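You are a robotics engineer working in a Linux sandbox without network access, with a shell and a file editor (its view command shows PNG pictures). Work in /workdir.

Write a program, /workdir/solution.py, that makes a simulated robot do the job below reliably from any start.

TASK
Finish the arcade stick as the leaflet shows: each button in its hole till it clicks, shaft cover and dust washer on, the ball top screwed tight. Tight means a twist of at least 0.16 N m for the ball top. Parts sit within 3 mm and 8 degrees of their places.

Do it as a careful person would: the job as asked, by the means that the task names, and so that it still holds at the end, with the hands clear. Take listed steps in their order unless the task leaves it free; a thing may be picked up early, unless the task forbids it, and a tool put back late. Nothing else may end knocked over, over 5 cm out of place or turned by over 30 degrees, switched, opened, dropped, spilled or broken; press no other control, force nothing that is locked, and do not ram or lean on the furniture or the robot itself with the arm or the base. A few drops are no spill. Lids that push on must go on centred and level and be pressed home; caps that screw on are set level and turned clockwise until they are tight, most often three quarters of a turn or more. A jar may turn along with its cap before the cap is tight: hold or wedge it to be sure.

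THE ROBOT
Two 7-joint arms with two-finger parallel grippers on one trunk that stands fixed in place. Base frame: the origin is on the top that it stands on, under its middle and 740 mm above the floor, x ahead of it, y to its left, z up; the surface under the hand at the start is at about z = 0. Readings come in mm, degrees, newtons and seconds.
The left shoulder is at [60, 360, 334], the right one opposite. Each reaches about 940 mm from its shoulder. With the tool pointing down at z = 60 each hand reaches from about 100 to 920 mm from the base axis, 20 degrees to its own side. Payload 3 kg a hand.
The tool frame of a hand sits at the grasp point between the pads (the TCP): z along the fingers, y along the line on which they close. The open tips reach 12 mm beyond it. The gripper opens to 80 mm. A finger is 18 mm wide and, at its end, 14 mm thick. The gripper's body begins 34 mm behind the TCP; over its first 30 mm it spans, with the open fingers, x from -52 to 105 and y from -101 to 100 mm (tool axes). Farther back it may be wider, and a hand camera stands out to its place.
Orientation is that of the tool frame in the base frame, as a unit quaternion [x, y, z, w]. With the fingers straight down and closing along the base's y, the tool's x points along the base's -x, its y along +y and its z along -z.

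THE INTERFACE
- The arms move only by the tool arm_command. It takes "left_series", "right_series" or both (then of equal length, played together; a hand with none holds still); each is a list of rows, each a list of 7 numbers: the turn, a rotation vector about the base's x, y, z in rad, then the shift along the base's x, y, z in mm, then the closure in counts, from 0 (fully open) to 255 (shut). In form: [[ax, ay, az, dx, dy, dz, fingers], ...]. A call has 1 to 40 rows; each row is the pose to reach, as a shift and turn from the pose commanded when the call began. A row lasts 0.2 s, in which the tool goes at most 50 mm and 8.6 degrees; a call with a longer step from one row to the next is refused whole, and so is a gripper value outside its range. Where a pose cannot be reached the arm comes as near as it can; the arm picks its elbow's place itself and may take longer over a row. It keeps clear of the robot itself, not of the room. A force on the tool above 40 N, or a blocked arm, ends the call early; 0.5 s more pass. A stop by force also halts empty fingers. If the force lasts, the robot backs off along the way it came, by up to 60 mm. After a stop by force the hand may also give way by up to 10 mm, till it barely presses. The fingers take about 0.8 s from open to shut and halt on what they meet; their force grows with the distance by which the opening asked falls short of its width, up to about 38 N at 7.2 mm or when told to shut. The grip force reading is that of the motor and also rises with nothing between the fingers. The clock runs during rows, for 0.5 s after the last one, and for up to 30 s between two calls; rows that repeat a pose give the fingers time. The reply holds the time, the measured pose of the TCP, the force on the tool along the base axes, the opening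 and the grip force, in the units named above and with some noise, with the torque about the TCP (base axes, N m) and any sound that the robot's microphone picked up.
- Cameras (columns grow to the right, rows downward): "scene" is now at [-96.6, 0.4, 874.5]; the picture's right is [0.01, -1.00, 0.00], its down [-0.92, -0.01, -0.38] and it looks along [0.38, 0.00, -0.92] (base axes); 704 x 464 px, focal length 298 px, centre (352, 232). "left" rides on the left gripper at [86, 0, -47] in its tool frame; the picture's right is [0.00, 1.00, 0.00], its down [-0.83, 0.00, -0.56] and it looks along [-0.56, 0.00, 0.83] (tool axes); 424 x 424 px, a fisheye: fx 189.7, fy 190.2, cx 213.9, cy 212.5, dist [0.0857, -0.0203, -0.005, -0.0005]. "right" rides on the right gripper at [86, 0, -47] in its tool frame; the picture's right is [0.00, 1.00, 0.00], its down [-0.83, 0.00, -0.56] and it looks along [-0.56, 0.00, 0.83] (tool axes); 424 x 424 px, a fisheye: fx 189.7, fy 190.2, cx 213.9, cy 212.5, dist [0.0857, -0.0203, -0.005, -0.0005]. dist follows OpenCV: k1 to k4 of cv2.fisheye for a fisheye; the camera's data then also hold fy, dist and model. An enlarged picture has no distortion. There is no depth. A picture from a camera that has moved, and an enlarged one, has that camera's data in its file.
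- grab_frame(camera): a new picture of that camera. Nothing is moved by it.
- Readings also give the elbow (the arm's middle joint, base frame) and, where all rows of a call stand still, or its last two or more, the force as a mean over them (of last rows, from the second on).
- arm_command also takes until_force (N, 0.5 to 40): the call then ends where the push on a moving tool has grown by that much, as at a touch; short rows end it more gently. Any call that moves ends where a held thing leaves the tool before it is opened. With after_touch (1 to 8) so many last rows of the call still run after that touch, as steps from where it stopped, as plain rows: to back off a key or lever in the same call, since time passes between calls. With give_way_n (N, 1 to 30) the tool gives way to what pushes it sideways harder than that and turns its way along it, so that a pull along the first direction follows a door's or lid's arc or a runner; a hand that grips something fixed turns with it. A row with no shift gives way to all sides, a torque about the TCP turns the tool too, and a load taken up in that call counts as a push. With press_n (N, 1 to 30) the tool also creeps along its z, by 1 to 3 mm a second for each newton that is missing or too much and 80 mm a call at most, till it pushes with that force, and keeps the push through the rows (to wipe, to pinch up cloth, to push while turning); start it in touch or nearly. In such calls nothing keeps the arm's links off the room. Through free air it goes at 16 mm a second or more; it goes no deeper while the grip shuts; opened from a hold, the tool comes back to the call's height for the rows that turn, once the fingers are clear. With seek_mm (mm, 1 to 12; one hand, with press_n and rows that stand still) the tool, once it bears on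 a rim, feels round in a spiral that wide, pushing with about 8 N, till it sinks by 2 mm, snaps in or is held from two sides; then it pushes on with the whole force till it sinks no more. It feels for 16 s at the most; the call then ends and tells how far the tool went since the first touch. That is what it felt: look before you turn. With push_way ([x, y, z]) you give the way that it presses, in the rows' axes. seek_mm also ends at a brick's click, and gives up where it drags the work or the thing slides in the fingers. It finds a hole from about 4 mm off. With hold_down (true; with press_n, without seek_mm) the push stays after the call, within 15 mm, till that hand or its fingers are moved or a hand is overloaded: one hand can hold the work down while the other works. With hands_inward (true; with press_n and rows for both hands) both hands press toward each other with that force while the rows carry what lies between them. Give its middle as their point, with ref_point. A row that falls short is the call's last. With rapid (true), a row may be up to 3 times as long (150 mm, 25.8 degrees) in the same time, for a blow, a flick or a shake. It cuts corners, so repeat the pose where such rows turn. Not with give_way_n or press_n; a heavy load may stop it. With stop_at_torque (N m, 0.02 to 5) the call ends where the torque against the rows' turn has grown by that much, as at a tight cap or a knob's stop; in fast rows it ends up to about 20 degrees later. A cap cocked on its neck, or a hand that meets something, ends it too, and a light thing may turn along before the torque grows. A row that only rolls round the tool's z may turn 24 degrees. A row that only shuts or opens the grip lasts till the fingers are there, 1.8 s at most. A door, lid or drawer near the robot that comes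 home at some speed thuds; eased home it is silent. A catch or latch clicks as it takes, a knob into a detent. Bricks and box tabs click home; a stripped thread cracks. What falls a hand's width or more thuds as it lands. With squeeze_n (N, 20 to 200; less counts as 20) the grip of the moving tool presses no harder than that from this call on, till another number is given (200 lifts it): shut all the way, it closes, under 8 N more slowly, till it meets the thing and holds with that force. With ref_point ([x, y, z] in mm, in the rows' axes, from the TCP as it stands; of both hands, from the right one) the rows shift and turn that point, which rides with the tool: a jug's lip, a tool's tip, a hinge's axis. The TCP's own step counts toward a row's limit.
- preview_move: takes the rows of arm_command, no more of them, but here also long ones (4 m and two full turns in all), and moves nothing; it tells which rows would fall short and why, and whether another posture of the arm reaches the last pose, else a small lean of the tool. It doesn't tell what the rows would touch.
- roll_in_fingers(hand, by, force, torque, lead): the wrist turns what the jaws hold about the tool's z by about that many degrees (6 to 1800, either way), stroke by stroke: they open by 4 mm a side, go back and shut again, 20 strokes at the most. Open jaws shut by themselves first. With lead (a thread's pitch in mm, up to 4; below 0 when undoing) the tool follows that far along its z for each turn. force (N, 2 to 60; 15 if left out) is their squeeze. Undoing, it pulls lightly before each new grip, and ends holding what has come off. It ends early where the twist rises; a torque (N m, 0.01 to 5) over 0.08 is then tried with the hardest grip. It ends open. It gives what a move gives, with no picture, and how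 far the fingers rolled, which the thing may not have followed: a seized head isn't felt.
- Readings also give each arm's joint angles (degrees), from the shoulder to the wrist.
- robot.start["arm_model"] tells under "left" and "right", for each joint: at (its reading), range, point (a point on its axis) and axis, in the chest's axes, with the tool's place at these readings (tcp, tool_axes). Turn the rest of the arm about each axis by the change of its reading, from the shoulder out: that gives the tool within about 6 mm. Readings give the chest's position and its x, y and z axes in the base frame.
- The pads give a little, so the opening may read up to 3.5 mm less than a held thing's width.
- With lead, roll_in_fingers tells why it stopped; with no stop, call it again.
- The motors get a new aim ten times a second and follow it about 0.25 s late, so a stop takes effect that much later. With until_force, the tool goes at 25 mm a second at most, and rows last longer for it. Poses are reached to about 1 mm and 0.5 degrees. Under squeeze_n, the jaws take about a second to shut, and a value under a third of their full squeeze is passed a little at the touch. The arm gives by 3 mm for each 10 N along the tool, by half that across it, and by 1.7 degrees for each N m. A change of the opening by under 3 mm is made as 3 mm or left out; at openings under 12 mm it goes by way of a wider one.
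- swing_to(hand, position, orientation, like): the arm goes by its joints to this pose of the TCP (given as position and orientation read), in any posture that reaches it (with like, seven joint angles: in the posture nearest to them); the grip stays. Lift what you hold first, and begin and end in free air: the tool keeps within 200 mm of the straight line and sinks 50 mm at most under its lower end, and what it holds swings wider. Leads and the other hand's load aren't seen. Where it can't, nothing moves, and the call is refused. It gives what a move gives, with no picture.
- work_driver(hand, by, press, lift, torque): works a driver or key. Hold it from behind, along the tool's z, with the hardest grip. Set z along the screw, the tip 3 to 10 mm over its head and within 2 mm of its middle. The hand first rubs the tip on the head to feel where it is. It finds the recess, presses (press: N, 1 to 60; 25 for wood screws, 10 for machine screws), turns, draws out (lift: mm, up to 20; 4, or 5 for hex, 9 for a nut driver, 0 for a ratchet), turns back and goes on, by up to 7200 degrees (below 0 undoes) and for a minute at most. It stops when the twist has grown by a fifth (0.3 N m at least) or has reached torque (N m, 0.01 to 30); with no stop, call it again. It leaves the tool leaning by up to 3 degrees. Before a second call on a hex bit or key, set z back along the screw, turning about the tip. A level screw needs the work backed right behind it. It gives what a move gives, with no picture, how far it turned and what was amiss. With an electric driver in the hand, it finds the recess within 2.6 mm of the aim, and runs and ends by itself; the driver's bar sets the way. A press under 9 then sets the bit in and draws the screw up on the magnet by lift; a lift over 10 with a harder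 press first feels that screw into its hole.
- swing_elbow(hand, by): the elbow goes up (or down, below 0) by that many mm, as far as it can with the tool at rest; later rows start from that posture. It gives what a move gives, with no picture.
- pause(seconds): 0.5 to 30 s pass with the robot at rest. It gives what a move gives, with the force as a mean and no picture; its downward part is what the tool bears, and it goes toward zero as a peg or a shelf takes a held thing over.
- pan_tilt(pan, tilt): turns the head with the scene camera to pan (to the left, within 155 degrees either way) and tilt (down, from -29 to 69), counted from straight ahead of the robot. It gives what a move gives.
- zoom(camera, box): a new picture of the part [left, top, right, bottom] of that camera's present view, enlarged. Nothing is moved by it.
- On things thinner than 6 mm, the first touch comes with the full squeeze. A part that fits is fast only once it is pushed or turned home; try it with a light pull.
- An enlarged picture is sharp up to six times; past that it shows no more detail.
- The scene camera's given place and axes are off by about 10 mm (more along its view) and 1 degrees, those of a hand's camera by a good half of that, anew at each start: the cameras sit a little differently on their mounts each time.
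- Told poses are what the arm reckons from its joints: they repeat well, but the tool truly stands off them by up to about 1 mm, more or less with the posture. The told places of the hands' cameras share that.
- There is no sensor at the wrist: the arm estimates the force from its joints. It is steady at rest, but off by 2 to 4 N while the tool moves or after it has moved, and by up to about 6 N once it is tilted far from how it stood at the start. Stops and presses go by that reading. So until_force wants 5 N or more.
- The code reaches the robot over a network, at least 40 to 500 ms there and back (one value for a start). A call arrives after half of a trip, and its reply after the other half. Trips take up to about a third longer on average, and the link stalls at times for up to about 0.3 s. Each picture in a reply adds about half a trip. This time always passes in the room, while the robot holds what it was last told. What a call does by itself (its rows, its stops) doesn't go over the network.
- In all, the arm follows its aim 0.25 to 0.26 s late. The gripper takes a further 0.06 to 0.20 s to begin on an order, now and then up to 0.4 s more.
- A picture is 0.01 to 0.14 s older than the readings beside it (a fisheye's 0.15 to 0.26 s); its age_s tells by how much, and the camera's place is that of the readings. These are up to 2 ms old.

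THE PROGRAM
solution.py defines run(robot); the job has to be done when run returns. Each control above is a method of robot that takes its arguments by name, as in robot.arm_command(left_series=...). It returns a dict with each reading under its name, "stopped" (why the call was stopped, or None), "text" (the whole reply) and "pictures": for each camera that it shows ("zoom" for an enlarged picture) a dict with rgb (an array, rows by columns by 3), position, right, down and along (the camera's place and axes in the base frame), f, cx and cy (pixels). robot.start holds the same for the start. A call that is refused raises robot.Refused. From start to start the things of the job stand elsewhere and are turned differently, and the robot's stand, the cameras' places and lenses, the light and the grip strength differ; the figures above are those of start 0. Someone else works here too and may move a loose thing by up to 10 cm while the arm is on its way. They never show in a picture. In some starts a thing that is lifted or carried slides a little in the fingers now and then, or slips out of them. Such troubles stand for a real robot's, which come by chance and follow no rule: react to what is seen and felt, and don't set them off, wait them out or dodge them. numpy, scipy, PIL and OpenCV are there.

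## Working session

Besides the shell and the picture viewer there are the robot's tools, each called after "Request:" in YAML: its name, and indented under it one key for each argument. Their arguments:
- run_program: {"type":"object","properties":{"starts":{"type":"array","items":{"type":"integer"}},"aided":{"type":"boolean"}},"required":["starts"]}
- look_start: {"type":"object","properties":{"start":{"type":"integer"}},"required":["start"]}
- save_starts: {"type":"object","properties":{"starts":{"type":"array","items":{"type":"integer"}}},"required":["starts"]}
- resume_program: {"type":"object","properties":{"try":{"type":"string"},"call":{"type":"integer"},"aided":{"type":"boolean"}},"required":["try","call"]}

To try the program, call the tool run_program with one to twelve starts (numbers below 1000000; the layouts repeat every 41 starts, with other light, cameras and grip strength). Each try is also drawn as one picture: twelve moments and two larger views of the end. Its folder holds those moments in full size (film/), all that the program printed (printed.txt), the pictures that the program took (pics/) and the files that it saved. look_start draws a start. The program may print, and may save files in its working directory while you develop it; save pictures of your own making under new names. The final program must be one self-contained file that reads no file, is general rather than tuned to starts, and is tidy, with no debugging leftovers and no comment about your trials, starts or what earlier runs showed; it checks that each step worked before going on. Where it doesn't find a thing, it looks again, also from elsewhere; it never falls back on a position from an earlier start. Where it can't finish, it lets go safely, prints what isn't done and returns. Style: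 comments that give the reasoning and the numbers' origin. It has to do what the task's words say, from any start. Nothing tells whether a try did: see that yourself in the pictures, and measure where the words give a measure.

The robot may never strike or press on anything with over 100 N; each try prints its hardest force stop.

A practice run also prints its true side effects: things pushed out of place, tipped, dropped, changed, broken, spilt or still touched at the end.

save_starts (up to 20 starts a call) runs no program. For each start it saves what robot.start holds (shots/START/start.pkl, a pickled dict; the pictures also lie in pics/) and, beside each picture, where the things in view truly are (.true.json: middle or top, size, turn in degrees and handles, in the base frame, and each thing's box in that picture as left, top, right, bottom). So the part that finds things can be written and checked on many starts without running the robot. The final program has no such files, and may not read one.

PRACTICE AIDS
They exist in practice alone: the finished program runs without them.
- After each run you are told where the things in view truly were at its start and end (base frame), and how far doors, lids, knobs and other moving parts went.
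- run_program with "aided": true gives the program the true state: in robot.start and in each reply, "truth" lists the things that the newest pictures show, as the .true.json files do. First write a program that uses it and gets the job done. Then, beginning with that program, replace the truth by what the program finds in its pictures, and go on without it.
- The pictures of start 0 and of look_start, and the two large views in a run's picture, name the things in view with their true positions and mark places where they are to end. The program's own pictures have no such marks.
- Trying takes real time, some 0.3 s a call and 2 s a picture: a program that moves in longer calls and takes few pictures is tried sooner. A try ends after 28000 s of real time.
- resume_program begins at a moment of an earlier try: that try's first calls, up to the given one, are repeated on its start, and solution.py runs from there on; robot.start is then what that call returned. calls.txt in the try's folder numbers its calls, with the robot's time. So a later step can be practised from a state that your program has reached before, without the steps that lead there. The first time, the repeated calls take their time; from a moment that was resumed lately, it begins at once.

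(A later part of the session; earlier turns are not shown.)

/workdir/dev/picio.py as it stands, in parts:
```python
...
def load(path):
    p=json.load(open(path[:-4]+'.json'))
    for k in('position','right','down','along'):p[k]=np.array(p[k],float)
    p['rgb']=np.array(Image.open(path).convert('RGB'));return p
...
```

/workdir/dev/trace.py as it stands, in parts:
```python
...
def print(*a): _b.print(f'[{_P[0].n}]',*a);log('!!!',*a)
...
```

```bash
cd /workdir; cat src/e_table.py src/f_planning.py
```

```text
# ------------------------------------------------------------------------ the map of the table

CELL = 2.
MAP_X, MAP_Y = np.arange(-100, 760, CELL), np.arange(-800, 800, CELL)
MAP = grid(MAP_X, MAP_Y, [0.]).reshape(len(MAP_X), len(MAP_Y), 3)
# The stretch of table where parts may lie: between the arms, from the mast to the wall.
FIELD = grid([0., 590.], [-500., 480.], [0.])
# The mast and its clamp, and an arm's foot; measured in pictures.
MAST = [Box((-100, 50), (-46, 46), (0, 900)), Box((0, 84), (-28, 28), (0, 116))]
ARM_FOOT_RADIUS = 80.
WALL_X = 690.


class Spot(namedtuple("Spot", "kinds ground eye levels alone")):
    """A patch on the map that may be a part of one of these kinds, resting on one of these
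    levels; alone is how free of furniture it stands (0..1)."""

    def place(self, level):
        """Seen from aside, a part's middle stands nearer the camera than its patch."""
        height = level - self.kinds[0].shape.foot
        return self.ground + (self.eye - self.ground) * height / self.eye[2]

    @property
    def at(self):
        return self.place(self.levels[0])


def cells(points):
    """Map coordinates in OpenCV's order: column (y), then row (x)."""
    return ((points[..., :2] - [MAP_X[0], MAP_Y[0]]) / CELL)[..., ::-1]


def footprint(points):
    mask = np.zeros(MAP.shape[:2], np.uint8)
    cv2.fillConvexPoly(mask, cv2.convexHull(np.round(cells(points) * 16).astype(np.int32)), 1,
                       shift=4)
    return mask > 0


def grown(mask, by):
    return cv2.dilate(mask.astype(np.uint8), disc(by / CELL)) > 0


def opened(mask, width):
    """Without what is narrower than width."""
    return cv2.morphologyEx(mask.astype(np.uint8), cv2.MORPH_OPEN, disc(width / CELL / 2)) > 0


def patches(mask, least, most):
    """The connected patches whose area lies between these many square mm."""
    count, labels, stats, _ = cv2.connectedComponentsWithStats(mask.astype(np.uint8))
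    return [labels == k for k in range(1, count) if least < stats[k, 4] * CELL ** 2 < most]


def from_arm_feet():
    return np.hypot(MAP[..., 0] - SHOULDER[0], np.abs(MAP[..., 1]) - SHOULDER[1])


def find_case(view, done, yaws=range(0, 360, 4)):
    """Matches a grey panel with marks at its holes against the picture, then fits its edges."""
    points = MAP[::2, ::2] + PANEL * UP
    rgb = cv2.resize(view.sample(MAP + PANEL * UP), points.shape[1::-1], None, 0, 0, cv2.INTER_AREA)
    seen, grey = view.shows(points), np.clip(rgb.mean(-1), 0, 255)
    usual = cv2.medianBlur(grey.astype(np.uint8), 15) + 10.
    panel = seen & (name_colours(rgb) == "white") & (grey < 1.5 * usual)
    marked = seen * np.clip(4 * np.abs(grey + 10 - usual) / usual + ~panel, 0, 1)
    ticks = 2 * CELL * np.arange(-45, 46)
    near = grid(ticks, ticks, [0.]).reshape(len(ticks), len(ticks), 3)
    seats = np.array([step.seat[:2] for step in STEPS])
    best = (-np.inf,)
    for yaw in yaws:
        flat = (near @ turn(UP, yaw))[..., :2]
        outside = (np.abs(flat) - Case.HALF).max(-1)
        from_seat = np.linalg.norm(flat[..., None, :] - seats, axis=-1).min(-1)
        plain, rim, holes = (outside < -4) & (from_seat > 18), abs(outside - 12) < 8, from_seat < 13
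        score = sum(cv2.filter2D(layer.astype(np.float32), -1, yes / yes.sum() - no / no.sum())
                    for layer, yes, no in ((panel, plain, rim), (marked, holes, plain)))
        top = np.unravel_index(score.argmax(), score.shape)
        if score[top] > best[0]:
            best = (score[top], Case(points[top], yaw, done))
    case = fit([view], best[1], (10, 10, 5), (0.01, 0.01, 5), (8, 6, 4, 3, 2, 2))
    return Case(case.at, heading(case.axes[:, 0]), done) if support([view], case) > 0.4 else None


def find_board(view, peg):
    boards = [Board(at_height(peg, 0), turn(UP, yaw)) for yaw in range(0, 360, 6)]
    board = max(boards, key=lambda b: support([view], b))
    board = fit([view], board, (2, 2, 0.01), (0.01, 0.01, 5), (3, 2))
    return board if support([view], board) > 0.42 else None


def ways_to_rest(kind, at, level):
    """Upright, on its head, and on its side in every direction."""
    shape, axes = kind.shape, [UP]
    if shape is TUBE:
        axes += list(circle(12)[:6])
    elif shape in (LARGE, SMALL):  # lying, a button rests on its flange and its foot: 5 degrees up
        axes += [-UP, *(circle(12) + 0.09 * UP)]
    return [Part(kind, at, axis).resting(level) for axis in axes]


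def recognise(view, kind, at, level, reach):
    """The part of this kind that best explains the picture near this place, and its support."""
    tried = []
    for guess in ways_to_rest(kind, at, level):
        swivel = 15 if 10 < guess.tilt < 170 else 0.01
        part = fit([view], guess, (reach, reach, 0.3), (0.01, 0.01, swivel), (reach, reach / 2, 2))
        tried.append((support([view], part), part))
    # It may also lean on something, or stand on something thin.
    leeway = 0.01 if kind is BALL else 4
    part = fit([view], max(tried, key=lambda t: t[0])[1], (2, 2, 1), leeway, (2, 1.5, 1, 1))
    return part, support([view], part)


class Survey:
    """What one picture from above tells: spots that may be parts, and how high all else may be."""

    def __init__(self, view, case):
        self.view, self.spots = view, []
        rgb, seen = view.sample(MAP), view.shows(MAP)
        seen[seen] = ~view.hidden(MAP[seen], view.screens)
        # The table's wood tells the light's colour cast.
        wood = seen & (name_colours(rgb) == "table")
        names = name_colours(rgb, np.median(chroma(rgb[wood]), 0) - COLOUR_VALUES[0]
                             if wood.any() else 0.)
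        wood, grey = seen & (names == "table"), rgb.mean(-1)
        self.panel = seen & self.shadow(case.world(grid(*np.outer(Case.HALF - 4, [-1, 1]), [0.])))
        fitted = np.any([self.shadow(part.skin()) for part in case.fittings()], 0)
        mast = np.vstack([MAST[1].skin(300), grid([-100., 55.], [-55., 55.], [0., 120.])])
        explained = grown(self.shadow(case.block().skin(300)) | self.shadow(mast), 5)
        free, ground = seen & ~grown(fitted, 4), wood | explained

        # Glare bleaches much of a glossy cap, so the colours vote over a few mm round each cell.
        # It also blurs the line between red and orange; the shapes tell those apart later.
        families = ((RED, BALL, ORANGE), (YELLOW,), (GREEN,), (BLUE,))
        masks = [free & np.isin(names, [kind.colour for kind in kinds]) for kinds in families]
        votes = np.array([cv2.GaussianBlur(mask.astype(np.float32), (0, 0), 5 / CELL)
                          for mask in masks])
        vivid, winner = votes.sum(0) > 0.3, votes.argmax(0)
        for k, kinds in enumerate(families):
            for patch in patches(opened(vivid & (winner == k), 14), 250, 6000):
                # Printed buttons on the leaflet have no table round them.
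                if ground[grown(patch, 12) & ~grown(patch, 4)].mean() > 0.3:
                    explained |= grown(patch, 6)
                    for piece in self.split(patch):
                        self.add(kinds, piece, 1.)

        # White parts are grey patches too small to be furniture, or bright ones on the panel.
        other = seen & ~wood & ~explained
        pale = (other & ~grown(opened(other, 50), 2) & (from_arm_feet() > ARM_FOOT_RADIUS + 25)
                & (grey > 0.4 * np.median(grey[ground & seen])))
        if self.panel.any():
            pale |= opened(free & self.panel & ~grown(vivid, 6)
                           & (grey > 1.5 * np.median(grey[self.panel])), 8)
        for patch in patches(opened(grown(pale, 2), 10), 150, 2200):
            alone = (wood | explained)[grown(patch, 12) & ~grown(patch, 3)].mean()
            if alone > 0.5:
                self.add((WASHER if patch.sum() * CELL ** 2 > 950 else COVER,), patch, alone)
            if alone > 0.9:
                other &= ~grown(patch, 4)
        self.guess = self.guess_heights(opened(other, 8) | ~seen)

    def shadow(self, points):
        """The cells of the map that these points hide from the camera."""
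        eye = self.view.at
        return footprint(eye + (points - eye) * eye[2] / np.maximum(eye[2] - points[:, 2:], 1))

    def add(self, kinds, patch, alone):
        if self.panel[patch].mean() > 0.6:
            levels = (PANEL, PANEL - 16)  # on the panel, or in a hole on its unsprung tabs
        else:
            levels = (Board.SEAT, Board.HEIGHT, 0) if WASHER in kinds else (0, Board.HEIGHT)
        self.spots.append(Spot(kinds, MAP[patch].mean(0), self.view.at, levels, alone))

    def split(self, patch):
        """Parts of one colour may touch: a patch much larger than one button is cut across."""
        middle = MAP[patch].mean(0)
        count = int(patch.sum() / self.shadow(Part(RED, middle).resting(0).skin()).sum() + 0.62)
        along = (MAP - middle) @ np.linalg.svd(MAP[patch] - middle, full_matrices=False)[2][0]
        cuts = np.quantile(along[patch], np.linspace(0, 1, max(count, 1) + 1))
        return [patch & (along >= low) & (along <= high) for low, high in zip(cuts, cuts[1:])]

    @staticmethod
    def guess_heights(other):
        """One picture gives no heights, so these err on the high side: the things on the rack
        stand a little in from its edge and are 105 mm high at most, and the leaflets at the back
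        rise by 1.65 mm for each mm from their feet, to 265 mm."""
        other = ~opened(~other, 24)
        inward = cv2.distanceTransform(other.astype(np.uint8), cv2.DIST_L2, 5) * CELL
        behind = np.zeros(other.shape, np.float32)
        for row in np.flatnonzero(MAP_X > 420):
            behind[row] = (behind[row - 1] + CELL) * other[row]
        heights = np.maximum(np.minimum(5 * inward, 108), np.minimum(2 * behind, 270))
        return heights


# ------------------------------------------------------------------------------------ planning

class Setback(Exception):
    """A step did not go as planned; the job looks again and starts that step over."""


HOVER = 60.  # from so far over a grasp the hand camera sees the part well past the fingers
LANE_X = 420.  # along this line both arms reach everywhere, clear of their own columns
PITCHES = (-36, 60)  # beyond these the hand touches the table with a part standing on it
STRAIGHT = 13.  # with more pitch than this the finger tips come too low over the panel

# A way to hold a part or to put it somewhere; the least costly one in reach is taken.
Option = namedtuple("Option", "cost arm pose opening")


class Room:
    """How high things stand over each cell of the map, as layers with a price for entering."""

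    def __init__(self, case, board, spots, guess):
        known = np.where((from_arm_feet() < ARM_FOOT_RADIUS) | (MAP[..., 0] > WALL_X), 900., 0.)
        lumps = [case.block().skin(300) + 1.5 * UP, *(box.skin(1000) for box in MAST),
                 *(part.skin() for part in case.fittings()),
                 *(Part(spot.kinds[0], spot.at).skin() for spot in spots)]
        if board:
            lumps += [board.corners() + Board.HEIGHT * UP,
                      *(board.world(peg + 5 * circle(8) + Board.PEG_HEIGHT * UP)
                        for peg in Board.PEGS)]
        for points in lumps:
            known = np.maximum(known, footprint(points) * points[:, 2].max())
        self.taken = np.maximum(known, guess) > 0

        def widened(heights, by):
            return cv2.dilate(heights.astype(np.float32), disc(by / CELL))

        # The price is for each mm that the hand dips into a layer, up to 10 mm for what is known.
        self.layers = [(widened(known, 2), 1e6, 10), (widened(known, 6), 3, 10),
                       (widened(known, 12), 1, 10), (guess, 3, 60), (widened(guess, 16), 0.4, 60)]

    def dips(self, heights, points):
        column, row = np.clip(np.round(cells(points)).astype(int), 0,
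                              np.array(heights.shape[::-1]) - 1).T
        return max(0., (heights[row, column] - points[:, 2]).max())

    def risk(self, arm, pose, hand):
        """The price of standing at this pose; hand is what outline() gives."""
        fingers, body = (pose.world(points) for points in hand)
        points = np.vstack([fingers - UP, body - 4 * UP, around(arm.wrist(pose), 75)])
        return sum(price * min(self.dips(heights, points), most)
                   for heights, price, most in self.layers)

    def sees(self, eye, target):
        return self.dips(self.layers[0][0], np.linspace(target, eye, 40)[2:]) == 0

    def clearings(self, near):
        """Places on the bare table with the most room round them, best first."""
        room = cv2.distanceTransform((~self.taken).astype(np.uint8), cv2.DIST_L2, 5) * CELL
        handy = (MAP[..., 0] > 150) & (MAP[..., 0] < 540) & (from_arm_feet() > 260)
        worth = handy * (np.minimum(room, 90) - 0.03 * np.linalg.norm(MAP - near, axis=-1))
        for _ in range(5):
            place = MAP[np.unravel_index(worth.argmax(), worth.shape)]
            worth = worth * (np.linalg.norm(MAP - place, axis=-1) > 70)
            yield place


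# The last link of the arm is a drum round the tool's axis behind the hand.
HAND_BODY = np.vstack([*(box.skin(9) for box in HAND_BOXES),
                       *(90 * circle(40) - back * UP for back in (110, 150, 190))])


def outline(opening):
    return np.vstack([box.skin(4) for box in finger_boxes(opening)]), HAND_BODY


def route(room, arm, goal, *onward):
    """Poses that lead up, across and down to the goal, such that the onward ones are in reach
    too. A low way is preferred: what slips from the fingers then has not far to fall."""
    fingers, body = outline(arm.opening)
    hand = (np.vstack([fingers, arm.held.skin()]) if arm.held else fingers, body)
    ways = []
    for height in (135, 200, 300):
        start, end = (pose.raised(max(0., height - pose.at[2])) for pose in (arm.pose, goal))
        lane = [pose.placed([LANE_X, *pose.at[1:]]) for pose in (start, end)]
        for path in ([start, end], [start, *lane, end]):
            poses = [a.toward(b, share) for a, b in zip(path, path[1:])
                     for share in np.linspace(0, 1, int(a.steps_to(b, 20, 10)) + 2)]
            cost = max(room.risk(arm, pose.raised(-10), hand) + arm.strain(pose) for pose in poses)
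            ways.append((cost + height / 20 + 2 * len(path), [*path, goal]))
    for cost, path in sorted(ways, key=lambda way: way[0])[:3]:
        if cost < 1e5 and arm.reaches(*path, *onward):
            return path
    return None


def choose(room, options, above):
    """The least costly option that an arm can reach, and the way to that height over it."""
    failed = []
    for option in sorted(options, key=lambda o: o.cost):
        if option.cost > 1e5 or len(failed) > 40:
            break
        if all(f.arm is not option.arm or f.pose.steps_to(option.pose, 30, 20) > 1 for f in failed):
            path = route(room, option.arm, option.pose.raised(above), option.pose)
            if path:
                return option, path
            failed.append(option)
    raise Setback("no free way in reach")


def righting_pitch(held):
    """The tool's pitch at which the held part stands most nearly upright."""
    return float(np.degrees(np.arctan2(held.axis[0], -held.axis[2])))


def held_tilt(held, pitch):
    return angle(Pose(np.zeros(3), 0, pitch).axes @ held.axis, UP)


def grasp_pose(part, yaw, pitch, aside=0.):
    """The part's grip lies 4 mm short of the finger tips, toward their lower corner; the ball
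    lies in the middle of the pads. aside shifts the grasp along the tool's x."""
    pose = Pose(np.zeros(3), yaw, pitch)
    bite = np.array([aside - 6 * np.sin(np.radians(pitch)), 0, 3 if part.kind is BALL else 8])
    along = abs(part.axis @ pose.axes[:, 1]) > 0.7  # taken end to end
    pose = pose.placed(part.at + (0 if along else part.shape.grip) * part.axis - pose.axes @ bite)
    tips = pose.world([(-9, 0, 12), (9, 0, 12)])[:, 2].min()
    return pose.raised(max(0., part.at[2] - part.depth + 1.5 - tips) * (part.kind is not WASHER))


def grasps(room, arms, part):
    """Every way to take the part, priced by how near the hand comes to things and by how well
    the part can then be stood upright."""
    options, skin = [], part.skin() - part.at
    ends = [part, Part(part.kind, part.at, -part.axis)] if part.kind is COVER else [part]
    for part in ends if part.tilt > 45 else [max(ends, key=lambda end: end.axis[2])]:
        lying = 15 < part.tilt < 165
        step = 90 if lying and part.kind is not BALL else 15
        for yaw in heading(part.axis) * lying + np.arange(0, 360, step):
            opening = np.ptp(skin @ turn(UP, yaw)[:, 1]) + 10
            hand = outline(opening)
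            for pitch, aside in grid(np.arange(PITCHES[0], PITCHES[1], 6 - 3 * lying),
                                     (0, -5, 5) if lying else (0,)):
                pose = grasp_pose(part, yaw, pitch, aside)
                held = part.seen_from(pose)
                needed = abs(righting_pitch(held))
                left = held_tilt(held, np.clip(righting_pitch(held), *np.add(PITCHES, (3, -3))))
                cost = (0.4 * needed + 30 * (needed > STRAIGHT or part.kind is BALL and needed > 1)
                        + 2 * left + 80 * (left > part.shape.topple) + 3 * abs(aside))
                for arm in arms:
                    pose = Pose(pose.at, arm.unwound(pose.at, yaw), pitch)
                    blind = not room.sees(arm.eye(pose.raised(HOVER)).at, part.at)
                    options.append(Option(cost + room.risk(arm, pose, hand) + arm.strain(pose)
                                          + 25 * blind + arm.effort(pose), arm, pose, opening))
    return options


def holding(held, foot, yaw, pitch):
    """The pose of the tool that puts the held part's foot at this point."""
    pose = Pose(np.zeros(3), yaw, pitch)
    return pose.placed(foot - pose.axes @ held.foot)


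def placings(room, arm, foot, pitches):
    """Every way to bring the held part's foot to this point and let go there."""
    hand, options = outline(arm.opening + 10), []
    for yaw, pitch in grid(np.arange(0, 360, 15), pitches):
        pose = holding(arm.held, foot, arm.unwound(foot, yaw), pitch)
        low = arm.held.carried_by(pose)
        pose = pose.raised(foot[2] + low.depth - low.at[2])
        options.append(Option(4 * held_tilt(arm.held, pitch) + room.risk(arm, pose, hand)
                              + arm.strain(pose) + arm.effort(pose), arm, pose, arm.opening + 10))
    return options
```

```bash
cd /workdir; cat src/g_job.py
```

```text
# ------------------------------------------------------------------------------------- the job

TRUST = 0.45  # the least support of a fit that is acted on; a wrong one gets about 0.3
ATTEMPTS = 9  # for one step; each regrasp and each slip uses one up

# How a part goes on: where its foot meets the case (over the panel), how far it is lowered from
# there, and how far it must have gone to be surely in its hole or over the shaft.
Entry = namedtuple("Entry", "height depth least")
ENTRIES = {COVER: Entry(37, 37, 22), WASHER: Entry(37, 31, 22), BALL: Entry(37, 9, 2)}
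BUTTON_ENTRY = Entry(0, 7, 4.5)


def expect(condition, trouble):
    if not condition:
        raise Setback(trouble)


class Job:
    def __init__(self, robot):
        self.robot, self.scene = robot, Camera(robot, "scene")
        self.arms = [Arm(robot, side) for side in ("left", "right")]
        self.done, self.case, self.board, self.table = [], None, None, None
        self.spots, self.ruled_out = [], []
        self.at_seat = False  # whether the present step's part was let go at its seat
        self.ball_axis = UP  # as last known

    # Moving about

    def room(self, without=None):
        spots = [spot for spot in self.spots if spot is not without and spot.alone > 0.6]
        return Room(self.case, self.board, spots, self.table.guess)

    def bring(self, arm, path):
        """Only one arm is over the table at a time."""
        self.park([other for other in self.arms if other is not arm])
        expect(arm.go(*path), "a move was stopped")

    def park(self, arms):
        for arm in arms:
            if arm.pose.steps_to(arm.home, 10, 5) > 1:
                path = self.table and route(self.room(), arm, arm.home)
                high = at_height(arm.pose.at, arm.home.at[2])
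                path = path or [arm.pose.placed(high), arm.pose.placed([LANE_X, *high[1:]]),
                                arm.home]
                expect(arm.go(*path), "an arm did not get home")

    def settle(self, arm, pose):
        """A move ends up to 1 mm off; a second one takes that out."""
        for _ in range(2):
            if arm.pose.steps_to(pose, 0.3, 0.4) > 1:
                expect(arm.go(pose, pace=15), "a move was stopped")

    # Looking

    def survey(self):
        self.park(self.arms)
        view = self.scene.zoom(FIELD)
        if self.case is None or support([view], self.case) < 0.6:
            case = find_case(view, self.done)
            expect(case, "the case is not to be seen")
            self.case = case
        self.table = Survey(view, self.case)
        self.spots = self.table.spots
        for spot in self.spots:
            if WASHER in spot.kinds and spot.alone > 0.8 and spot.levels[0] == Board.SEAT:
                self.board = find_board(view, spot.at) or self.board

    def calibrate_hand(self, arm):
        """Views of the case from all round, near and far, tell how the camera sits on the hand."""
        self.survey()
        room, views, yaws, error = self.room(), [], [], np.zeros(6)
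        arm.camera.error = np.zeros(6)
        for side, height in ((-25, 250), (-90, 150), (25, 135), (90, 190), (-55, 190), (55, 150)):
            pose = Pose(at_height(self.case.at, height), arm.easy_yaw(self.case.at) + side)
            # So far back the camera faces the middle of the panel.
            pose = pose.placed(pose.world([0.67 * (height + 47 - PANEL) - 86, 0, 0]))
            path = route(room, arm, pose) or route(room, arm, pose.placed([330, 0, height]))
            if path:
                self.bring(arm, path)
                views.append(arm.look(self.case.world(grid((-105, 115), (-80, 80), [0.]))))
                yaws.append(side)
                if len(views) == 1:
                    case = find_case(views[0], self.done)
                    expect(case, "the hand camera does not see the case")
                error, case = calibrate(views, case, error, (8, 1), 10)
                expect(all(support([corrected(view, error)], case) > 0.6 for view in views),
                       "the views of the case disagree")
                self.case = case
                if len(views) > 3 and np.ptp(yaws) > 140:
                    break
        expect(len(views) > 2, "too few views of the case are in reach")
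        arm.camera.error = error

    def calibrate_scene(self):
        """The case, as the hands measured it, tells how the scene camera stands."""
        self.park(self.arms)
        self.scene.error = np.zeros(6)
        view = self.scene.zoom(FIELD)
        seen = find_case(view, self.done)
        expect(seen and distance(seen.at, self.case.at) < 60, "the case was moved")
        error = np.r_[(self.case.at - seen.at) @ view.axes, 0, 0, 0]
        self.scene.error, _ = calibrate([view], self.case, error, (12, 1.2), 0.01)

    def likeliest(self, kind):
        """The spot that looks most like this kind and has not been ruled out from near by."""
        def likeness(spot):
            trust = {k: recognise(self.table.view, k, spot.at, spot.levels[0], 4)[1]
                     for k in spot.kinds}
            return (0.3 + 2 * trust[kind] - max(trust.values())) * spot.alone ** 2

        spots = [spot for spot in self.spots if kind in spot.kinds
                 and all(distance(spot.at, place) > 12 for place in self.ruled_out)]
        return max(spots, key=likeness, default=None)

    def search(self, kind):
        """Looks with the hand cameras at what the scene camera may not see."""
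        self.ruled_out = []
        raise Setback(f"no {kind.name} is to be seen")

    def examine(self, arm, spot, kind, near):
        """The part at this spot, as the hand camera sees it from over the grasp."""
        view = arm.look(around(near.at, 42))
        view.screens.append(self.case)
        part, trust = max((recognise(view, k, spot.place(level), level, 7)
                           for k in spot.kinds for level in self.levels(spot)), key=lambda f: f[1])
        if trust < TRUST or part.kind is not kind:
            self.ruled_out.append(spot.at)
            raise Setback(f"no {kind.name} is at {spot.at[:2].round()}")
        return part

    def levels(self, spot):
        on_board = self.board and self.board.covers(spot.place(Board.HEIGHT))
        return [level for level in spot.levels
                if level != Board.HEIGHT or on_board or WASHER in spot.kinds]

    def measure_held(self, arm, view):
        """The jaws centre the part, but along their pads it may have slid and turned."""
        guess = arm.held.carried_by(arm.tool)
        turning = 0.01 if guess.kind is BALL else (1.5, 6, 1.5)
        part = fit([view], guess, (5, 1, 5), turning, (6, 4, 2.5, 1.5, 1, 1), frame=arm.tool.axes)
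        expect(support([view], part) > 0.3, "the part is not seen in the fingers")
        arm.held = part.seen_from(arm.tool)
        return part

    def measure_case(self, view, screens):
        case = fit([view], self.case, (3, 3, 0.01), (0.01, 0.01, 0.5), (5, 3, 2, 1, 1), screens)
        expect(support([view], case, screens) > TRUST, "the case is not where it was")
        self.case = case

    def measure_seated(self, arm, step):
        """How far the step's part stands over its seat."""
        seated = self.case.seated(step)
        view = arm.look(around(seated.at, 50))
        self.measure_case(view, [seated])
        seated = self.case.seated(step)
        part = fit([view], seated, (0.4, 0.4, 8), 1, (6, 4, 2, 1, 1), [self.case.block()])
        self.at_seat = support([view], part, [self.case.block()]) > TRUST
        expect(self.at_seat, f"the {step.kind.name} is not at its seat")
        return part.at[2] - seated.at[2]

    # Handling

    def fetch(self, kind):
        """Finds a part of this kind, grips and lifts it; gives the arm that holds it."""
        spot = self.likeliest(kind) or self.search(kind)
        room, arm = self.room(without=spot), None
        part = Part(kind, spot.at).resting(spot.levels[0])
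        for _ in range(5):
            options = grasps(room, self.arms, part)
            if arm and min(options, key=lambda o: o.cost).arm is not arm:
                self.park([arm])
            option, path = choose(room, options, HOVER)
            if option.arm is arm and arm.pose.steps_to(path[-1], 15, 16) < 1:
                break
            arm = option.arm
            arm.closure = closure_for(option.opening)
            self.bring(arm, path)
            part = self.examine(arm, spot, kind, part)
        else:
            raise Setback(f"the views of the {kind.name} disagree")
        arm.closure = closure_for(option.opening)
        self.settle(arm, option.pose.raised(HOVER))
        arm.go(option.pose, pace=4, until_force=8)
        expect(distance(arm.pose.at, option.pose.at) < 2.5, "the fingers met something")
        # The thin cover and washer get the lightest grip there is.
        arm.set_jaws(0, squeeze_n=20 if kind.shape.bore else 200)
        expect(arm.opening > 5, f"the {kind.name} is not between the fingers")
        held = part.seen_from(arm.tool)
        arm.held = held.placed(held.at * [1, 0, 1])
        self.spots = [other for other in self.spots if other is not spot]
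        expect(arm.go(arm.pose.raised(HOVER), pace=20) and arm.opening > 5, "the part slipped")
        return arm

    def let_go(self, arm, rise):
        arm.set_jaws(arm.opening + 10)
        arm.held = None
        expect(arm.go(arm.pose.raised(rise), pace=15), "a move was stopped")

    def set_down(self, arm):
        """Stands the held part on a free spot, as upright as the hand can get it."""
        room = self.room()
        best = np.clip(righting_pitch(arm.held), *PITCHES)
        pitches = best - np.sign(best) * np.arange(0, min(abs(best), 12) + 0.1, 3)
        options = [option for place in room.clearings(arm.pose.at)
                   for option in placings(room, arm, place, pitches)]
        option, path = choose(room, options, 30)
        self.bring(arm, path)
        arm.go(option.pose.raised(8), pace=10, until_force=8)
        arm.go(option.pose.raised(-1), pace=1.5, until_force=6)
        self.let_go(arm, HOVER)

    def ready(self, arm):
        """Whether the held part can go on as it is held."""
        pitch = righting_pitch(arm.held)
        return abs(pitch) < STRAIGHT + 8 and held_tilt(arm.held, pitch) < 5

    def put_on(self, arm, step):
        """Lowers the held part into its hole or over the shaft, and lets go if it went in."""
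        entry, room = ENTRIES.get(step.kind, BUTTON_ENTRY), self.room()
        foot = self.case.mouth(step) + (entry.height - entry.depth) * UP
        options = placings(room, arm, foot, [righting_pitch(arm.held)])
        self.bring(arm, choose(room, options, entry.depth + 22)[1])
        for tries_left in (2, 1, 0):
            view = arm.look(around(self.case.mouth(step) + (entry.height + 10) * UP, 58))
            self.measure_case(view, [self.measure_held(arm, view)])
            expect(self.ready(arm), "the part has turned in the fingers")
            pose = holding(arm.held, self.case.mouth(step) + entry.height * UP, arm.pose.yaw,
                           righting_pitch(arm.held))
            self.settle(arm, pose.raised(4))
            arm.go(pose.raised(-entry.depth), pace=1.5, until_force=7)
            if pose.at[2] - arm.pose.at[2] < entry.least and not tries_left:
                arm.stay(3, press_n=8, seek_mm=4, push_way=[0, 0, -1])
            expect(arm.opening > 5, "the part slipped")
            if pose.at[2] - arm.pose.at[2] > entry.least:
                self.at_seat = True
                return
            expect(arm.go(pose.raised(22), pace=10), "a move was stopped")
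        raise Setback(f"the {step.kind.name} does not go on")

    def press_home(self, arm, step):
        """Shut fingers press the button in; it clicks at under 16 N."""
        for force in (20, 30):
            arm.set_jaws(0, squeeze_n=20)
            # The finger tips reach 12 mm, and its tabs hold the button about 5 mm over its seat.
            home = Pose(self.case.seated(step).at + (step.kind.shape.top + 12) * UP, arm.pose.yaw)
            arm.go(home.raised(9), pace=4, until_force=8)
            # The arm gives by 3 mm for each 10 N.
            arm.go(home.raised(-0.3 * force), pace=1.2, until_force=force)
            clicked = "snap" in arm.text or "click" in arm.text
            expect(arm.go(home.raised(32), pace=15), "a move was stopped")
            if self.measure_seated(arm, step) < (2.5 if clicked else 1.2):
                return
        self.at_seat = False
        raise Setback(f"the {step.kind.name} does not click home")

    def screw_tight(self, arm, step):
        for _ in range(6):
            centred = Pose(self.case.seated(step).at + 6 * UP, arm.easy_yaw(self.case.at))
            arm.read(self.robot.roll_in_fingers(hand=arm.side, by=1800, torque=0.25, lead=1))
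            if "rose to the torque" in arm.text:
                break
            self.settle(arm, Pose(centred.at, arm.pose.yaw))
        arm.held, arm.closure = None, closure_for(arm.opening)
        arm.go(arm.pose.raised(40))
        self.measure_seated(arm, step)

    def attempt(self, step):
        self.survey()
        if self.at_seat:
            room = self.room()
            over = self.case.seated(step).at + 60 * UP
            options = [Option(arm.strain(pose) + room.risk(arm, pose, outline(50)), arm, pose, 50)
                       for arm in self.arms for side in (0, -45, 45, -90, 90)
                       for pose in [Pose(over, arm.easy_yaw(over) + side)]]
            option, path = choose(room, options, 0)
            arm = option.arm
            self.bring(arm, path)
            self.measure_seated(arm, step)
        else:
            arm = self.fetch(step.kind)
            if not self.ready(arm):
                self.set_down(arm)
                return False
            self.put_on(arm, step)
            if step.kind is not BALL:
                self.let_go(arm, 25 if step in BUTTON_STEPS else 50)
        if step in BUTTON_STEPS:
            self.press_home(arm, step)
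        elif step.kind is BALL:
            self.screw_tight(arm, step)
        elif self.measure_seated(arm, step) > 2.5:
            raise Setback(f"the {step.kind.name} stands too high")
        return True

    def recover(self):
        """Puts down what is still held and lifts the hands clear."""
        for arm in self.arms:
            arm.stay()
            if arm.held and arm.opening > 5:
                self.set_down(arm)
            elif arm.closure == 255 and arm.opening > 5:
                self.let_go(arm, HOVER)
            arm.held = None

    def persist(self, action, *arguments):
        """Tries an action until it works; False from it means that it is to be gone on with."""
        for _ in range(ATTEMPTS):
            try:
                self.recover_if_needed()
                if action(*arguments) is not False:
                    return True
            except (Setback, self.robot.Refused) as trouble:
                print(f"Setback: {trouble}")
                self.upset = True
        return False

    upset = False

    def recover_if_needed(self):
        if self.upset:
            self.recover()
        self.upset = False

    def run(self):
        if all(self.persist(self.calibrate_hand, arm) for arm in self.arms) \
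                and self.persist(self.calibrate_scene):
            for step in STEPS:
                self.at_seat, self.ruled_out = False, []
                if not self.persist(self.attempt, step):
                    break
                self.done.append(step)
        self.persist(self.park, self.arms)
        missing = [step.kind.name for step in STEPS if step not in self.done]
        print("Not done: " + ", ".join(missing) if missing else "The arcade stick is finished.")


def run(robot):
    Job(robot).run()
```

```bash
cd /workdir; cat dev/build.sh dev/hook.py dev/trace.py dev/lib.py tools/show.sh; cat dev/x2.py; cat dev/t7.py
```

```text
#!/bin/bash
# usage: build.sh [extra files...]  -> solution.py = src + extras
cd /workdir; cat src/*.py "$@" > solution.py; python3 -m py_compile solution.py && wc -l solution.py


# ---- development only
import builtins as _b, pickle as _pk, time as _t, traceback as _tb
np.set_printoptions(precision=2,suppress=True,linewidth=200)
_log=open('log.txt','w')
def log(*a): _b.print(*a,file=_log,flush=True)
def _extra(r): return ' | '.join(l for l in r['text'].split('\n') if not l.startswith(('left_','right_','time_s','chest','head','stops so')))
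class Proxy:
    def __init__(s,robot):
        s._r=robot;s.start=robot.start;s.Refused=robot.Refused;s._f=open('calls.pkl','wb');s.n=0;s.truth=robot.start.get('truth');s._dump('start',{},robot.start)
    def _dump(s,name,kw,r): _pk.dump((name,kw,dict(r)),s._f);s._f.flush()
    def __getattr__(s,name):
        def call(**kw):
            s.n+=1
            try: r=getattr(s._r,name)(**kw)
            except s.Refused as e:
                log(f'  [{s.n}] REFUSED',name,e);s._dump(name,kw,{'refused':str(e)});raise
            s._dump(name,kw,r)
            if r.get('truth'): s.truth=r['truth']
            side='left' if 'left_series' in kw or kw.get('hand')=='left' else 'right'
            o={k:v for k,v in kw.items() if 'series' not in k and k!='box'}
            if 'time_s' in r: log(f"  [{s.n}] {r['time_s']}s {name[:3]} {side[0]} {len(kw.get(side+'_series',[]))} {o or ''} at",r[side+'_position'],'f',r[side+'_force'],'tz',r[side+'_ft_torque'][2],'w',r[side+'_gripper_width'],_extra(r)[:260])
            elif name=='preview_move': log(f'  [{s.n}] preview',side[0],_extra(r)[:150])
            else: log(f'  [{s.n}]',name,o)
            return r
        return call
# traces of the job's steps against the truth (development only)
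_P=[None];_n=[0]
def _truth(kind,at):
    T=[o for o in (_P[0].truth or []) if kind.name in o['name']]
    if not T: return ''
    o=min(T,key=lambda o:distance(o['centre'],at));return f"off {at-np.array(o['centre'])} true tilt {o['tilt']}"
def _snap(view,bodies,tag,screens=()):
    im=np.clip(view.rgb*1.15,0,255).astype(np.uint8);im=cv2.resize(im,None,fx=1.5,fy=1.5,interpolation=cv2.INTER_CUBIC)
    for b in bodies:
        pts,n,off,sure=trace(view,b,1.5,screens)
        for p,s in zip(view.pixels(pts)*1.5,sure): cv2.circle(im,(int(p[0]),int(p[1])),1,(0,255,255) if s>.5 else (255,0,255),-1)
    cv2.putText(im,f'{_P[0].n} {tag}',(3,16),0,.55,(255,255,0));cv2.imwrite(f'v{_P[0].n:03d}.jpg',im[...,::-1])
_views=open('views.pkl','wb');_last=[None]
def _wrap(cls,name,after=None,before=None):
    f=getattr(cls,name) if cls else globals()[name]
    def g(*a,**k):
        if before: before(*a,**k)
        t=_t.process_time();r=f(*a,**k)
        if after: after(r,*a,**k)
        return r
    setattr(cls,name,g) if cls else globals().__setitem__(name,g)
def _b2(b): return (type(b).__name__,b.at,b.axes,getattr(b,'half',None),getattr(getattr(b,'kind',None),'name',None))
def _look(v,arm,*a):
    _last[0]=v;_pk.dump(dict(n=_P[0].n,side=arm.side,rgb=v.rgb.astype(np.uint8),at=v.at,axes=v.axes,f=v.f,c=v.centre,tool=_b2(arm.tool),opening=arm.opening,
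        arms=[(_b2(x.tool),x.opening,x.held and _b2(x.held)) for x in _J[0].arms],case=_b2(_J[0].case),done=len(_J[0].done),truth=_P[0].truth),_views);_views.flush()
_wrap(Arm,'look',_look)
_rec=[]
_wrap(None,'recognise',lambda r,v,k,at,lv,reach:_rec.append((r,lv)) if reach>5 else None)
_wrap(None,'choose',lambda r,room,o,ab:log('CHOOSE',r[0].arm.side,r[0].pose.at,'yaw',round(r[0].pose.yaw),'pitch',round(r[0].pose.pitch,1),'cost',round(r[0].cost,1),'best',round(min(x.cost for x in o),1),'way',[int(p.at[2]) for p in r[1]]))
_ex=Job.examine
def _examine(s,arm,spot,kind,*a):
    _rec.clear()
    try: return _ex(s,arm,spot,kind,*a)
    finally:
        if _rec:
            (p,t),lv=max(_rec,key=lambda r:r[0][1]);_snap(_last[0],[p],f'{p.kind.name} {t:.2f}')
            log('EXAMINE',kind.name,'spot',_truth(kind,spot.at),'| found',p.kind.name,p.at,'tilt',round(p.tilt,1),_truth(p.kind,p.at),[(r[0].kind.name[:3],lv,round(float(r[1]),2)) for r,lv in _rec])
Job.examine=_examine
def _held(p,s,arm,v):
    log('HELD',arm.held.at,'axis',arm.held.axis,'support',round(support([v],p),2),_truth(p.kind,p.at));_snap(v,[p,s.case],'held')
_wrap(Job,'measure_held',_held)
_mc=Job.measure_case
def _mcase(s,v,sc):
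    o=s.case;_mc(s,v,sc);log('CASE',s.case.at,round(heading(s.case.axes[:,0]),2),'moved',s.case.at-o.at,'support',round(support([v],s.case,sc),2))
Job.measure_case=_mcase
_wrap(Job,'measure_seated',lambda r,s,arm,st:(log('SEATED',st.kind.name,round(r,2),_truth(st.kind,s.case.seated(st).at)),_snap(_last[0],[s.case.seated(st)],f'seated {r:.1f}',[s.case.block()])))
_wrap(None,'calibrate',lambda r,vs,*a:log('CALIB',r[0][:3],np.degrees(r[0][3:]),r[1].at,round(heading(r[1].axes[:,0]),2),[round(float(support([corrected(v,r[0])],r[1])),2) for v in vs],[(o['centre'],o['yaw']) for o in _P[0].truth or [] if 'case' in o['name']]))
_wrap(Job,'attempt',before=lambda s,st:log('=== STEP',STEPS.index(st),st.kind.name))
_wrap(Job,'survey',lambda r,s:log('SURVEY',' '.join(f"{p.kinds[0].name[:3]}({p.at[0]:.0f},{p.at[1]:.0f})" for p in s.spots if p.alone>.7),'board',s.board and s.board.at))
def print(*a): _b.print(f'[{_P[0].n}]',*a);log('!!!',*a)
_J=[None]
def run(robot):
    _P[0]=robot=Proxy(robot);_J[0]=job=Job(robot)
    try: main(job)
    except Exception: log(_tb.format_exc());raise
    finally: log('CPU',_t.process_time())
def main(job): job.run()
import glob,pickle,sys,numpy as np,cv2
from PIL import Image
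np.set_printoptions(precision=2,suppress=True,linewidth=200)
exec(''.join(open(f).read() for f in sorted(glob.glob('/workdir/src/*.py'))))
def mkview(p,corr=None,screens=()):
    axes=np.column_stack([p['right'],p['down'],p['along']]);u,_,vt=np.linalg.svd(axes);axes=u@vt
    return View(cv2.GaussianBlur(p['rgb'].astype(np.float32),(0,0),0.7),p['position'],axes,p['f'],(p['cx'],p['cy']),screens)
def overlay(view,bodies,scale=1,reach=1.5,screens=(),text='',gain=1.0,crop=None):
    im=cv2.resize(np.clip(view.rgb*gain,0,255).astype(np.uint8),None,fx=scale,fy=scale,interpolation=cv2.INTER_CUBIC)
    allp=[]
    for b in bodies:
        pts,n,off,sure=trace(view,b,reach,screens)
        for p,q,s in zip(view.pixels(pts)*scale,view.pixels(pts+n*off[:,None])*scale,sure):
            cv2.circle(im,(int(p[0]),int(p[1])),1,(0,255,255) if s>.5 else (255,0,255),-1)
            if s>.5: cv2.line(im,(int(p[0]),int(p[1])),(int(q[0]),int(q[1])),(255,255,255),1)
        allp.append(view.pixels(pts)*scale)
    if crop:
        a=np.vstack(allp+[view.pixels(bodies[0].at)[None]*scale]);c=(a.min(0)+a.max(0))/2;h=max(40,(a.max(0)-a.min(0)).max()*.65)
        im=cv2.resize(cv2.getRectSubPix(im,(int(2*h),int(2*h)),(float(c[0]),float(c[1]))),(crop,crop),interpolation=cv2.INTER_AREA)
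    for k,t in enumerate(text.split('\n')): cv2.putText(im,t,(3,12+13*k),0,.4,(255,255,0))
    return im
def tile(ims,cols,out='/workdir/pics/a.png'):
    H=max(i.shape[0] for i in ims);W=max(i.shape[1] for i in ims)
    m=np.zeros((H*((len(ims)+cols-1)//cols),W*cols,3),np.uint8)
    for k,i in enumerate(ims): m[H*(k//cols):H*(k//cols)+i.shape[0],W*(k%cols):W*(k%cols)+i.shape[1]]=i
    Image.fromarray(m).save(out)
def calls(run):
    f=open(f'/workdir/runs/{run}/calls.pkl','rb');out=[]
    while True:
        try: out.append(pickle.load(f))
        except EOFError: return out
KINDS={k.name:k for k in(RED,YELLOW,BLUE,GREEN,ORANGE,COVER,WASHER,BALL)}
def views(run):
    f=open(f'/workdir/runs/{run}/views.pkl','rb');out={}
    while True:
        try: d=pickle.load(f)
        except EOFError: return out
        tool=Body(*d['tool'][1:3]);d['tool']=tool
        d['case']=Case(d['case'][1],heading(d['case'][2][:,0]),STEPS[:d['done']])
        d['view']=View(d['rgb'].astype(np.float32),d['at'],d['axes'],d['f'],d['c'],[b.carried_by(tool) for b in finger_boxes(d['opening'])+HAND_BOXES[:1]]);out[d['n']]=d
#!/bin/bash
# the job-level lines of a run's log
grep -v "^  \[" /workdir/runs/$1/log.txt | cut -c1-${2:-230}
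def main(job):
    job.park(job.arms);robot=job.robot._r
    out=[]
    def test(arm,p,tag,xy,yaw,pitch,roll=0):
        near=p.placed(p.world([0,0,-60]));hi=p.placed(near.at+60*unit(at_height(p.at-arm.shoulder*[1,np.sign(xy[1])*arm.sign,1],0))+60*UP)
        path=[arm.pose.placed([420,*arm.pose.at[1:]]),hi.placed([420,*hi.at[1:]]),hi,near,p];poses=[]
        for a,b in zip([arm.pose,*path],path):
            c=int(a.steps_to(b,400,30))+1;poses+=[a.toward(b,(j+1)/c) for j in range(c)]
        for k in(-1,-2,-3): poses[k]=Body(poses[k].at,poses[k].axes@turn(EX,roll))
        r=robot.preview_move(**{f'{arm.side}_series':arm.rows(poses,arm.tool)})
        out.append((tag,xy,p.at,yaw,pitch,len(poses),r['text']))
    for xy in[(107,251),(135,224),(187,308)]:
        part=Part(RED,[*xy,14.5]);away=heading(part.at-SHOULDER)
        for tag,arm in(('own',job.arms[0]),('far',job.arms[1])):
            for d in(-60,-30,0,30,60):
                for pitch in(-39,-33,-24,-12,12,24,36,48,60):
                    yaw=away+d+(180 if pitch<0 else 0)
                    test(arm,grasp_pose(part,arm.unwound(part.at,yaw),pitch),tag,xy,d,pitch)
    _pk.dump(out,open('reach.pkl','wb'))
exec(open('/workdir/dev/t6.py').read())
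from scipy.optimize import differential_evolution
P=[];Y=[];M=[]
for side,xy,at,yaw,pitch,n,t in D:
    c=code(t)
    if c in 'j?r' : continue
    (P if abs(xy[1])>150 else M).append((Pose(at,yaw,pitch),np.sign(xy[1]),c not in 'bo'))
for side,xy,at,d,pitch,n,t in pickle.load(open('runs/019_start0/reach.pkl','rb')):
    c=code(t)
    if c in 'j?r': continue
    P.append((Pose(at,heading(np.array([*xy,0])-SHOULDER)+d+(180 if pitch<0 else 0),pitch),1,c not in 'bo'))
for name,S in(('column',P),('mast',M)):
    A=np.array([p.at for p,s,y in S]);R=np.array([p.axes for p,s,y in S]);sg=np.array([s for p,s,y in S]);Y=np.array([y for p,s,y in S])
    def margin(x):
        cx,b,L,T1,T2,T3,T4,camx,b2=x
        pts=np.array([(0,-L,-b),(0,0,-b),(0,L,-b),(0,-L/2,-b),(0,L/2,-b),(0,0,-b2),(0,0,-207),(camx,0,-65),(0,0,0)]);T=np.array([T1]*5+[T2,T2,T3,T4])
        w=A[:,None]+np.einsum('nij,kj->nki',R,pts)
        d=np.hypot(w[...,0]-cx,w[...,1]-(360*sg[:,None] if name=='column' else 0))
        return (d-T).min(1)
    r=differential_evolution(lambda x:np.logaddexp(0,-margin(x)*(2*Y-1)/4).sum(),[(-40,100),(30,110),(0,110),(60,220),(60,260),(40,200),(30,150),(60,110),(90,200)],seed=1,maxiter=150,tol=1e-4)
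    m=margin(r.x);print(name,len(Y),Y.sum(),r.x,'wrong',((m>0)&~Y).sum(),((m<0)&Y).sum(),'ok margins',np.sort(m[Y])[:5],'bad',np.sort(m[~Y])[-8:])
```

View /workdir/start0/pics/000_scene.png

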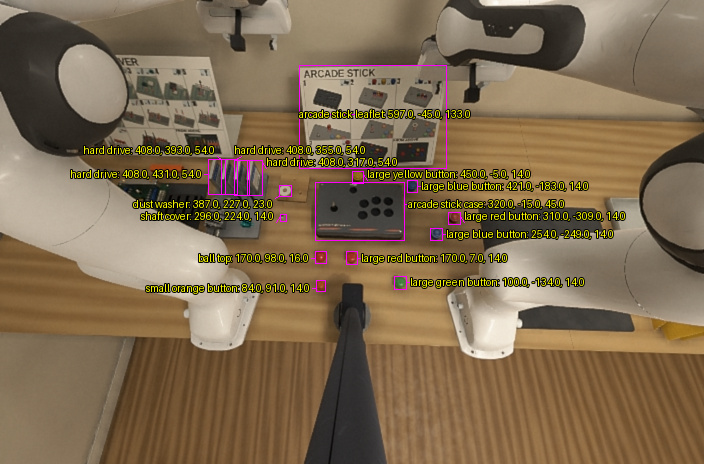

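```bash
cd /workdir; ls shots; python3 - <<'E'
import json,glob,collections
for s in range(20):
    f=glob.glob(f'shots/{s}/pics/*scene*.true.json')
    if not f: continue
    T=json.load(open(f[0]))
    T=T if isinstance(T,list) else T.get('things',T)
    print(s,[(o['name'].replace('large ','').replace(' button',''),[round(x) for x in o['centre']],o.get('tilt')) for o in T if 'ball' in o['name'] or o.get('tilt',0)>10 and 'leaf' not in o['name']])
print(T[0])
E
ls runs/003_start14 runs/003_start14/pics runs/013_start14/pics
```

```text
0
1
10
11
12
13
14
15
16
17
18
19
2
3
4
5
6
7
8
9
0 [('ball top', [170, 98, 16], 0)]
1 [('ball top', [193, 122, 16], 0)]
2 [('ball top', [268, 225, 16], 0)]
3 [('ball top', [228, 203, 16], 0)]
4 [('ball top', [426, 65, 16], 0)]
5 [('ball top', [195, -155, 16], 0)]
6 [('ball top', [421, 214, 16], 175)]
7 [('ball top', [141, 20, 16], 0)]
8 [('ball top', [301, 49, 16], 0)]
9 [('ball top', [107, 251, 16], 0)]
10 [('ball top', [444, 284, 16], 0)]
11 [('ball top', [444, 105, 16], 0)]
12 [('ball top', [164, 190, 16], 0)]
13 [('ball top', [474, 241, 16], 0)]
14 [('ball top', [380, 184, 16], 94)]
15 [('ball top', [445, 91, 16], 0)]
16 [('ball top', [453, 289, 16], 0)]
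17 [('shaft cover', [361, 271, 6], 90), ('ball top', [414, 26, 16], 0)]
18 [('ball top', [396, 240, 15], 108)]
19 [('ball top', [111, 240, 16], 0)]
{'name': 'arcade stick case', 'centre': [220.0, -13.0, 45.0], 'size': [264.0, 174.0, 89.0], 'yaw': -102.0, 'tilt': 0, 'foot_top_z': [0.0, 89.0], 'box': [316, 241, 407, 315]}
runs/003_start14:
calls.txt
film
film.png
pics
printed.txt
solution.py

runs/003_start14/pics:
000_left.json
000_left.png
000_right.json
000_right.png
000_scene.json
000_scene.png
001_zoom.json
001_zoom.png
002_zoom.json
002_zoom.png
003_zoom.json
003_zoom.png

runs/013_start14/pics:
000_left.json
000_left.png
000_right.json
000_right.png
000_scene.json
000_scene.png
005_zoom.json
005_zoom.png
006_zoom.json
006_zoom.png
007_zoom.json
007_zoom.png
008_zoom.json
008_zoom.png
009_zoom.json
009_zoom.png
```

```bash
cd /workdir; cat runs/003_start14/calls.txt | cut -c1-200; python3 - <<'E'
from PIL import Image
import glob
fs=[f'runs/003_start{s}/pics/001_zoom.png' for s in (14,17,18,6)]
ims=[Image.open(f) for f in fs];print([i.size for i in ims])
W,H=ims[0].size
m=Image.new('RGB',(2*W,2*H))
for k,i in enumerate(ims): m.paste(i,(W*(k%2),H*(k//2)))
m.save('pics/a.png')
E
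```

```text
1 0.1 s zoom
2 0.2 s zoom
3 0.4 s zoom
[(704, 464), (704, 464), (704, 464), (704, 464)]
```

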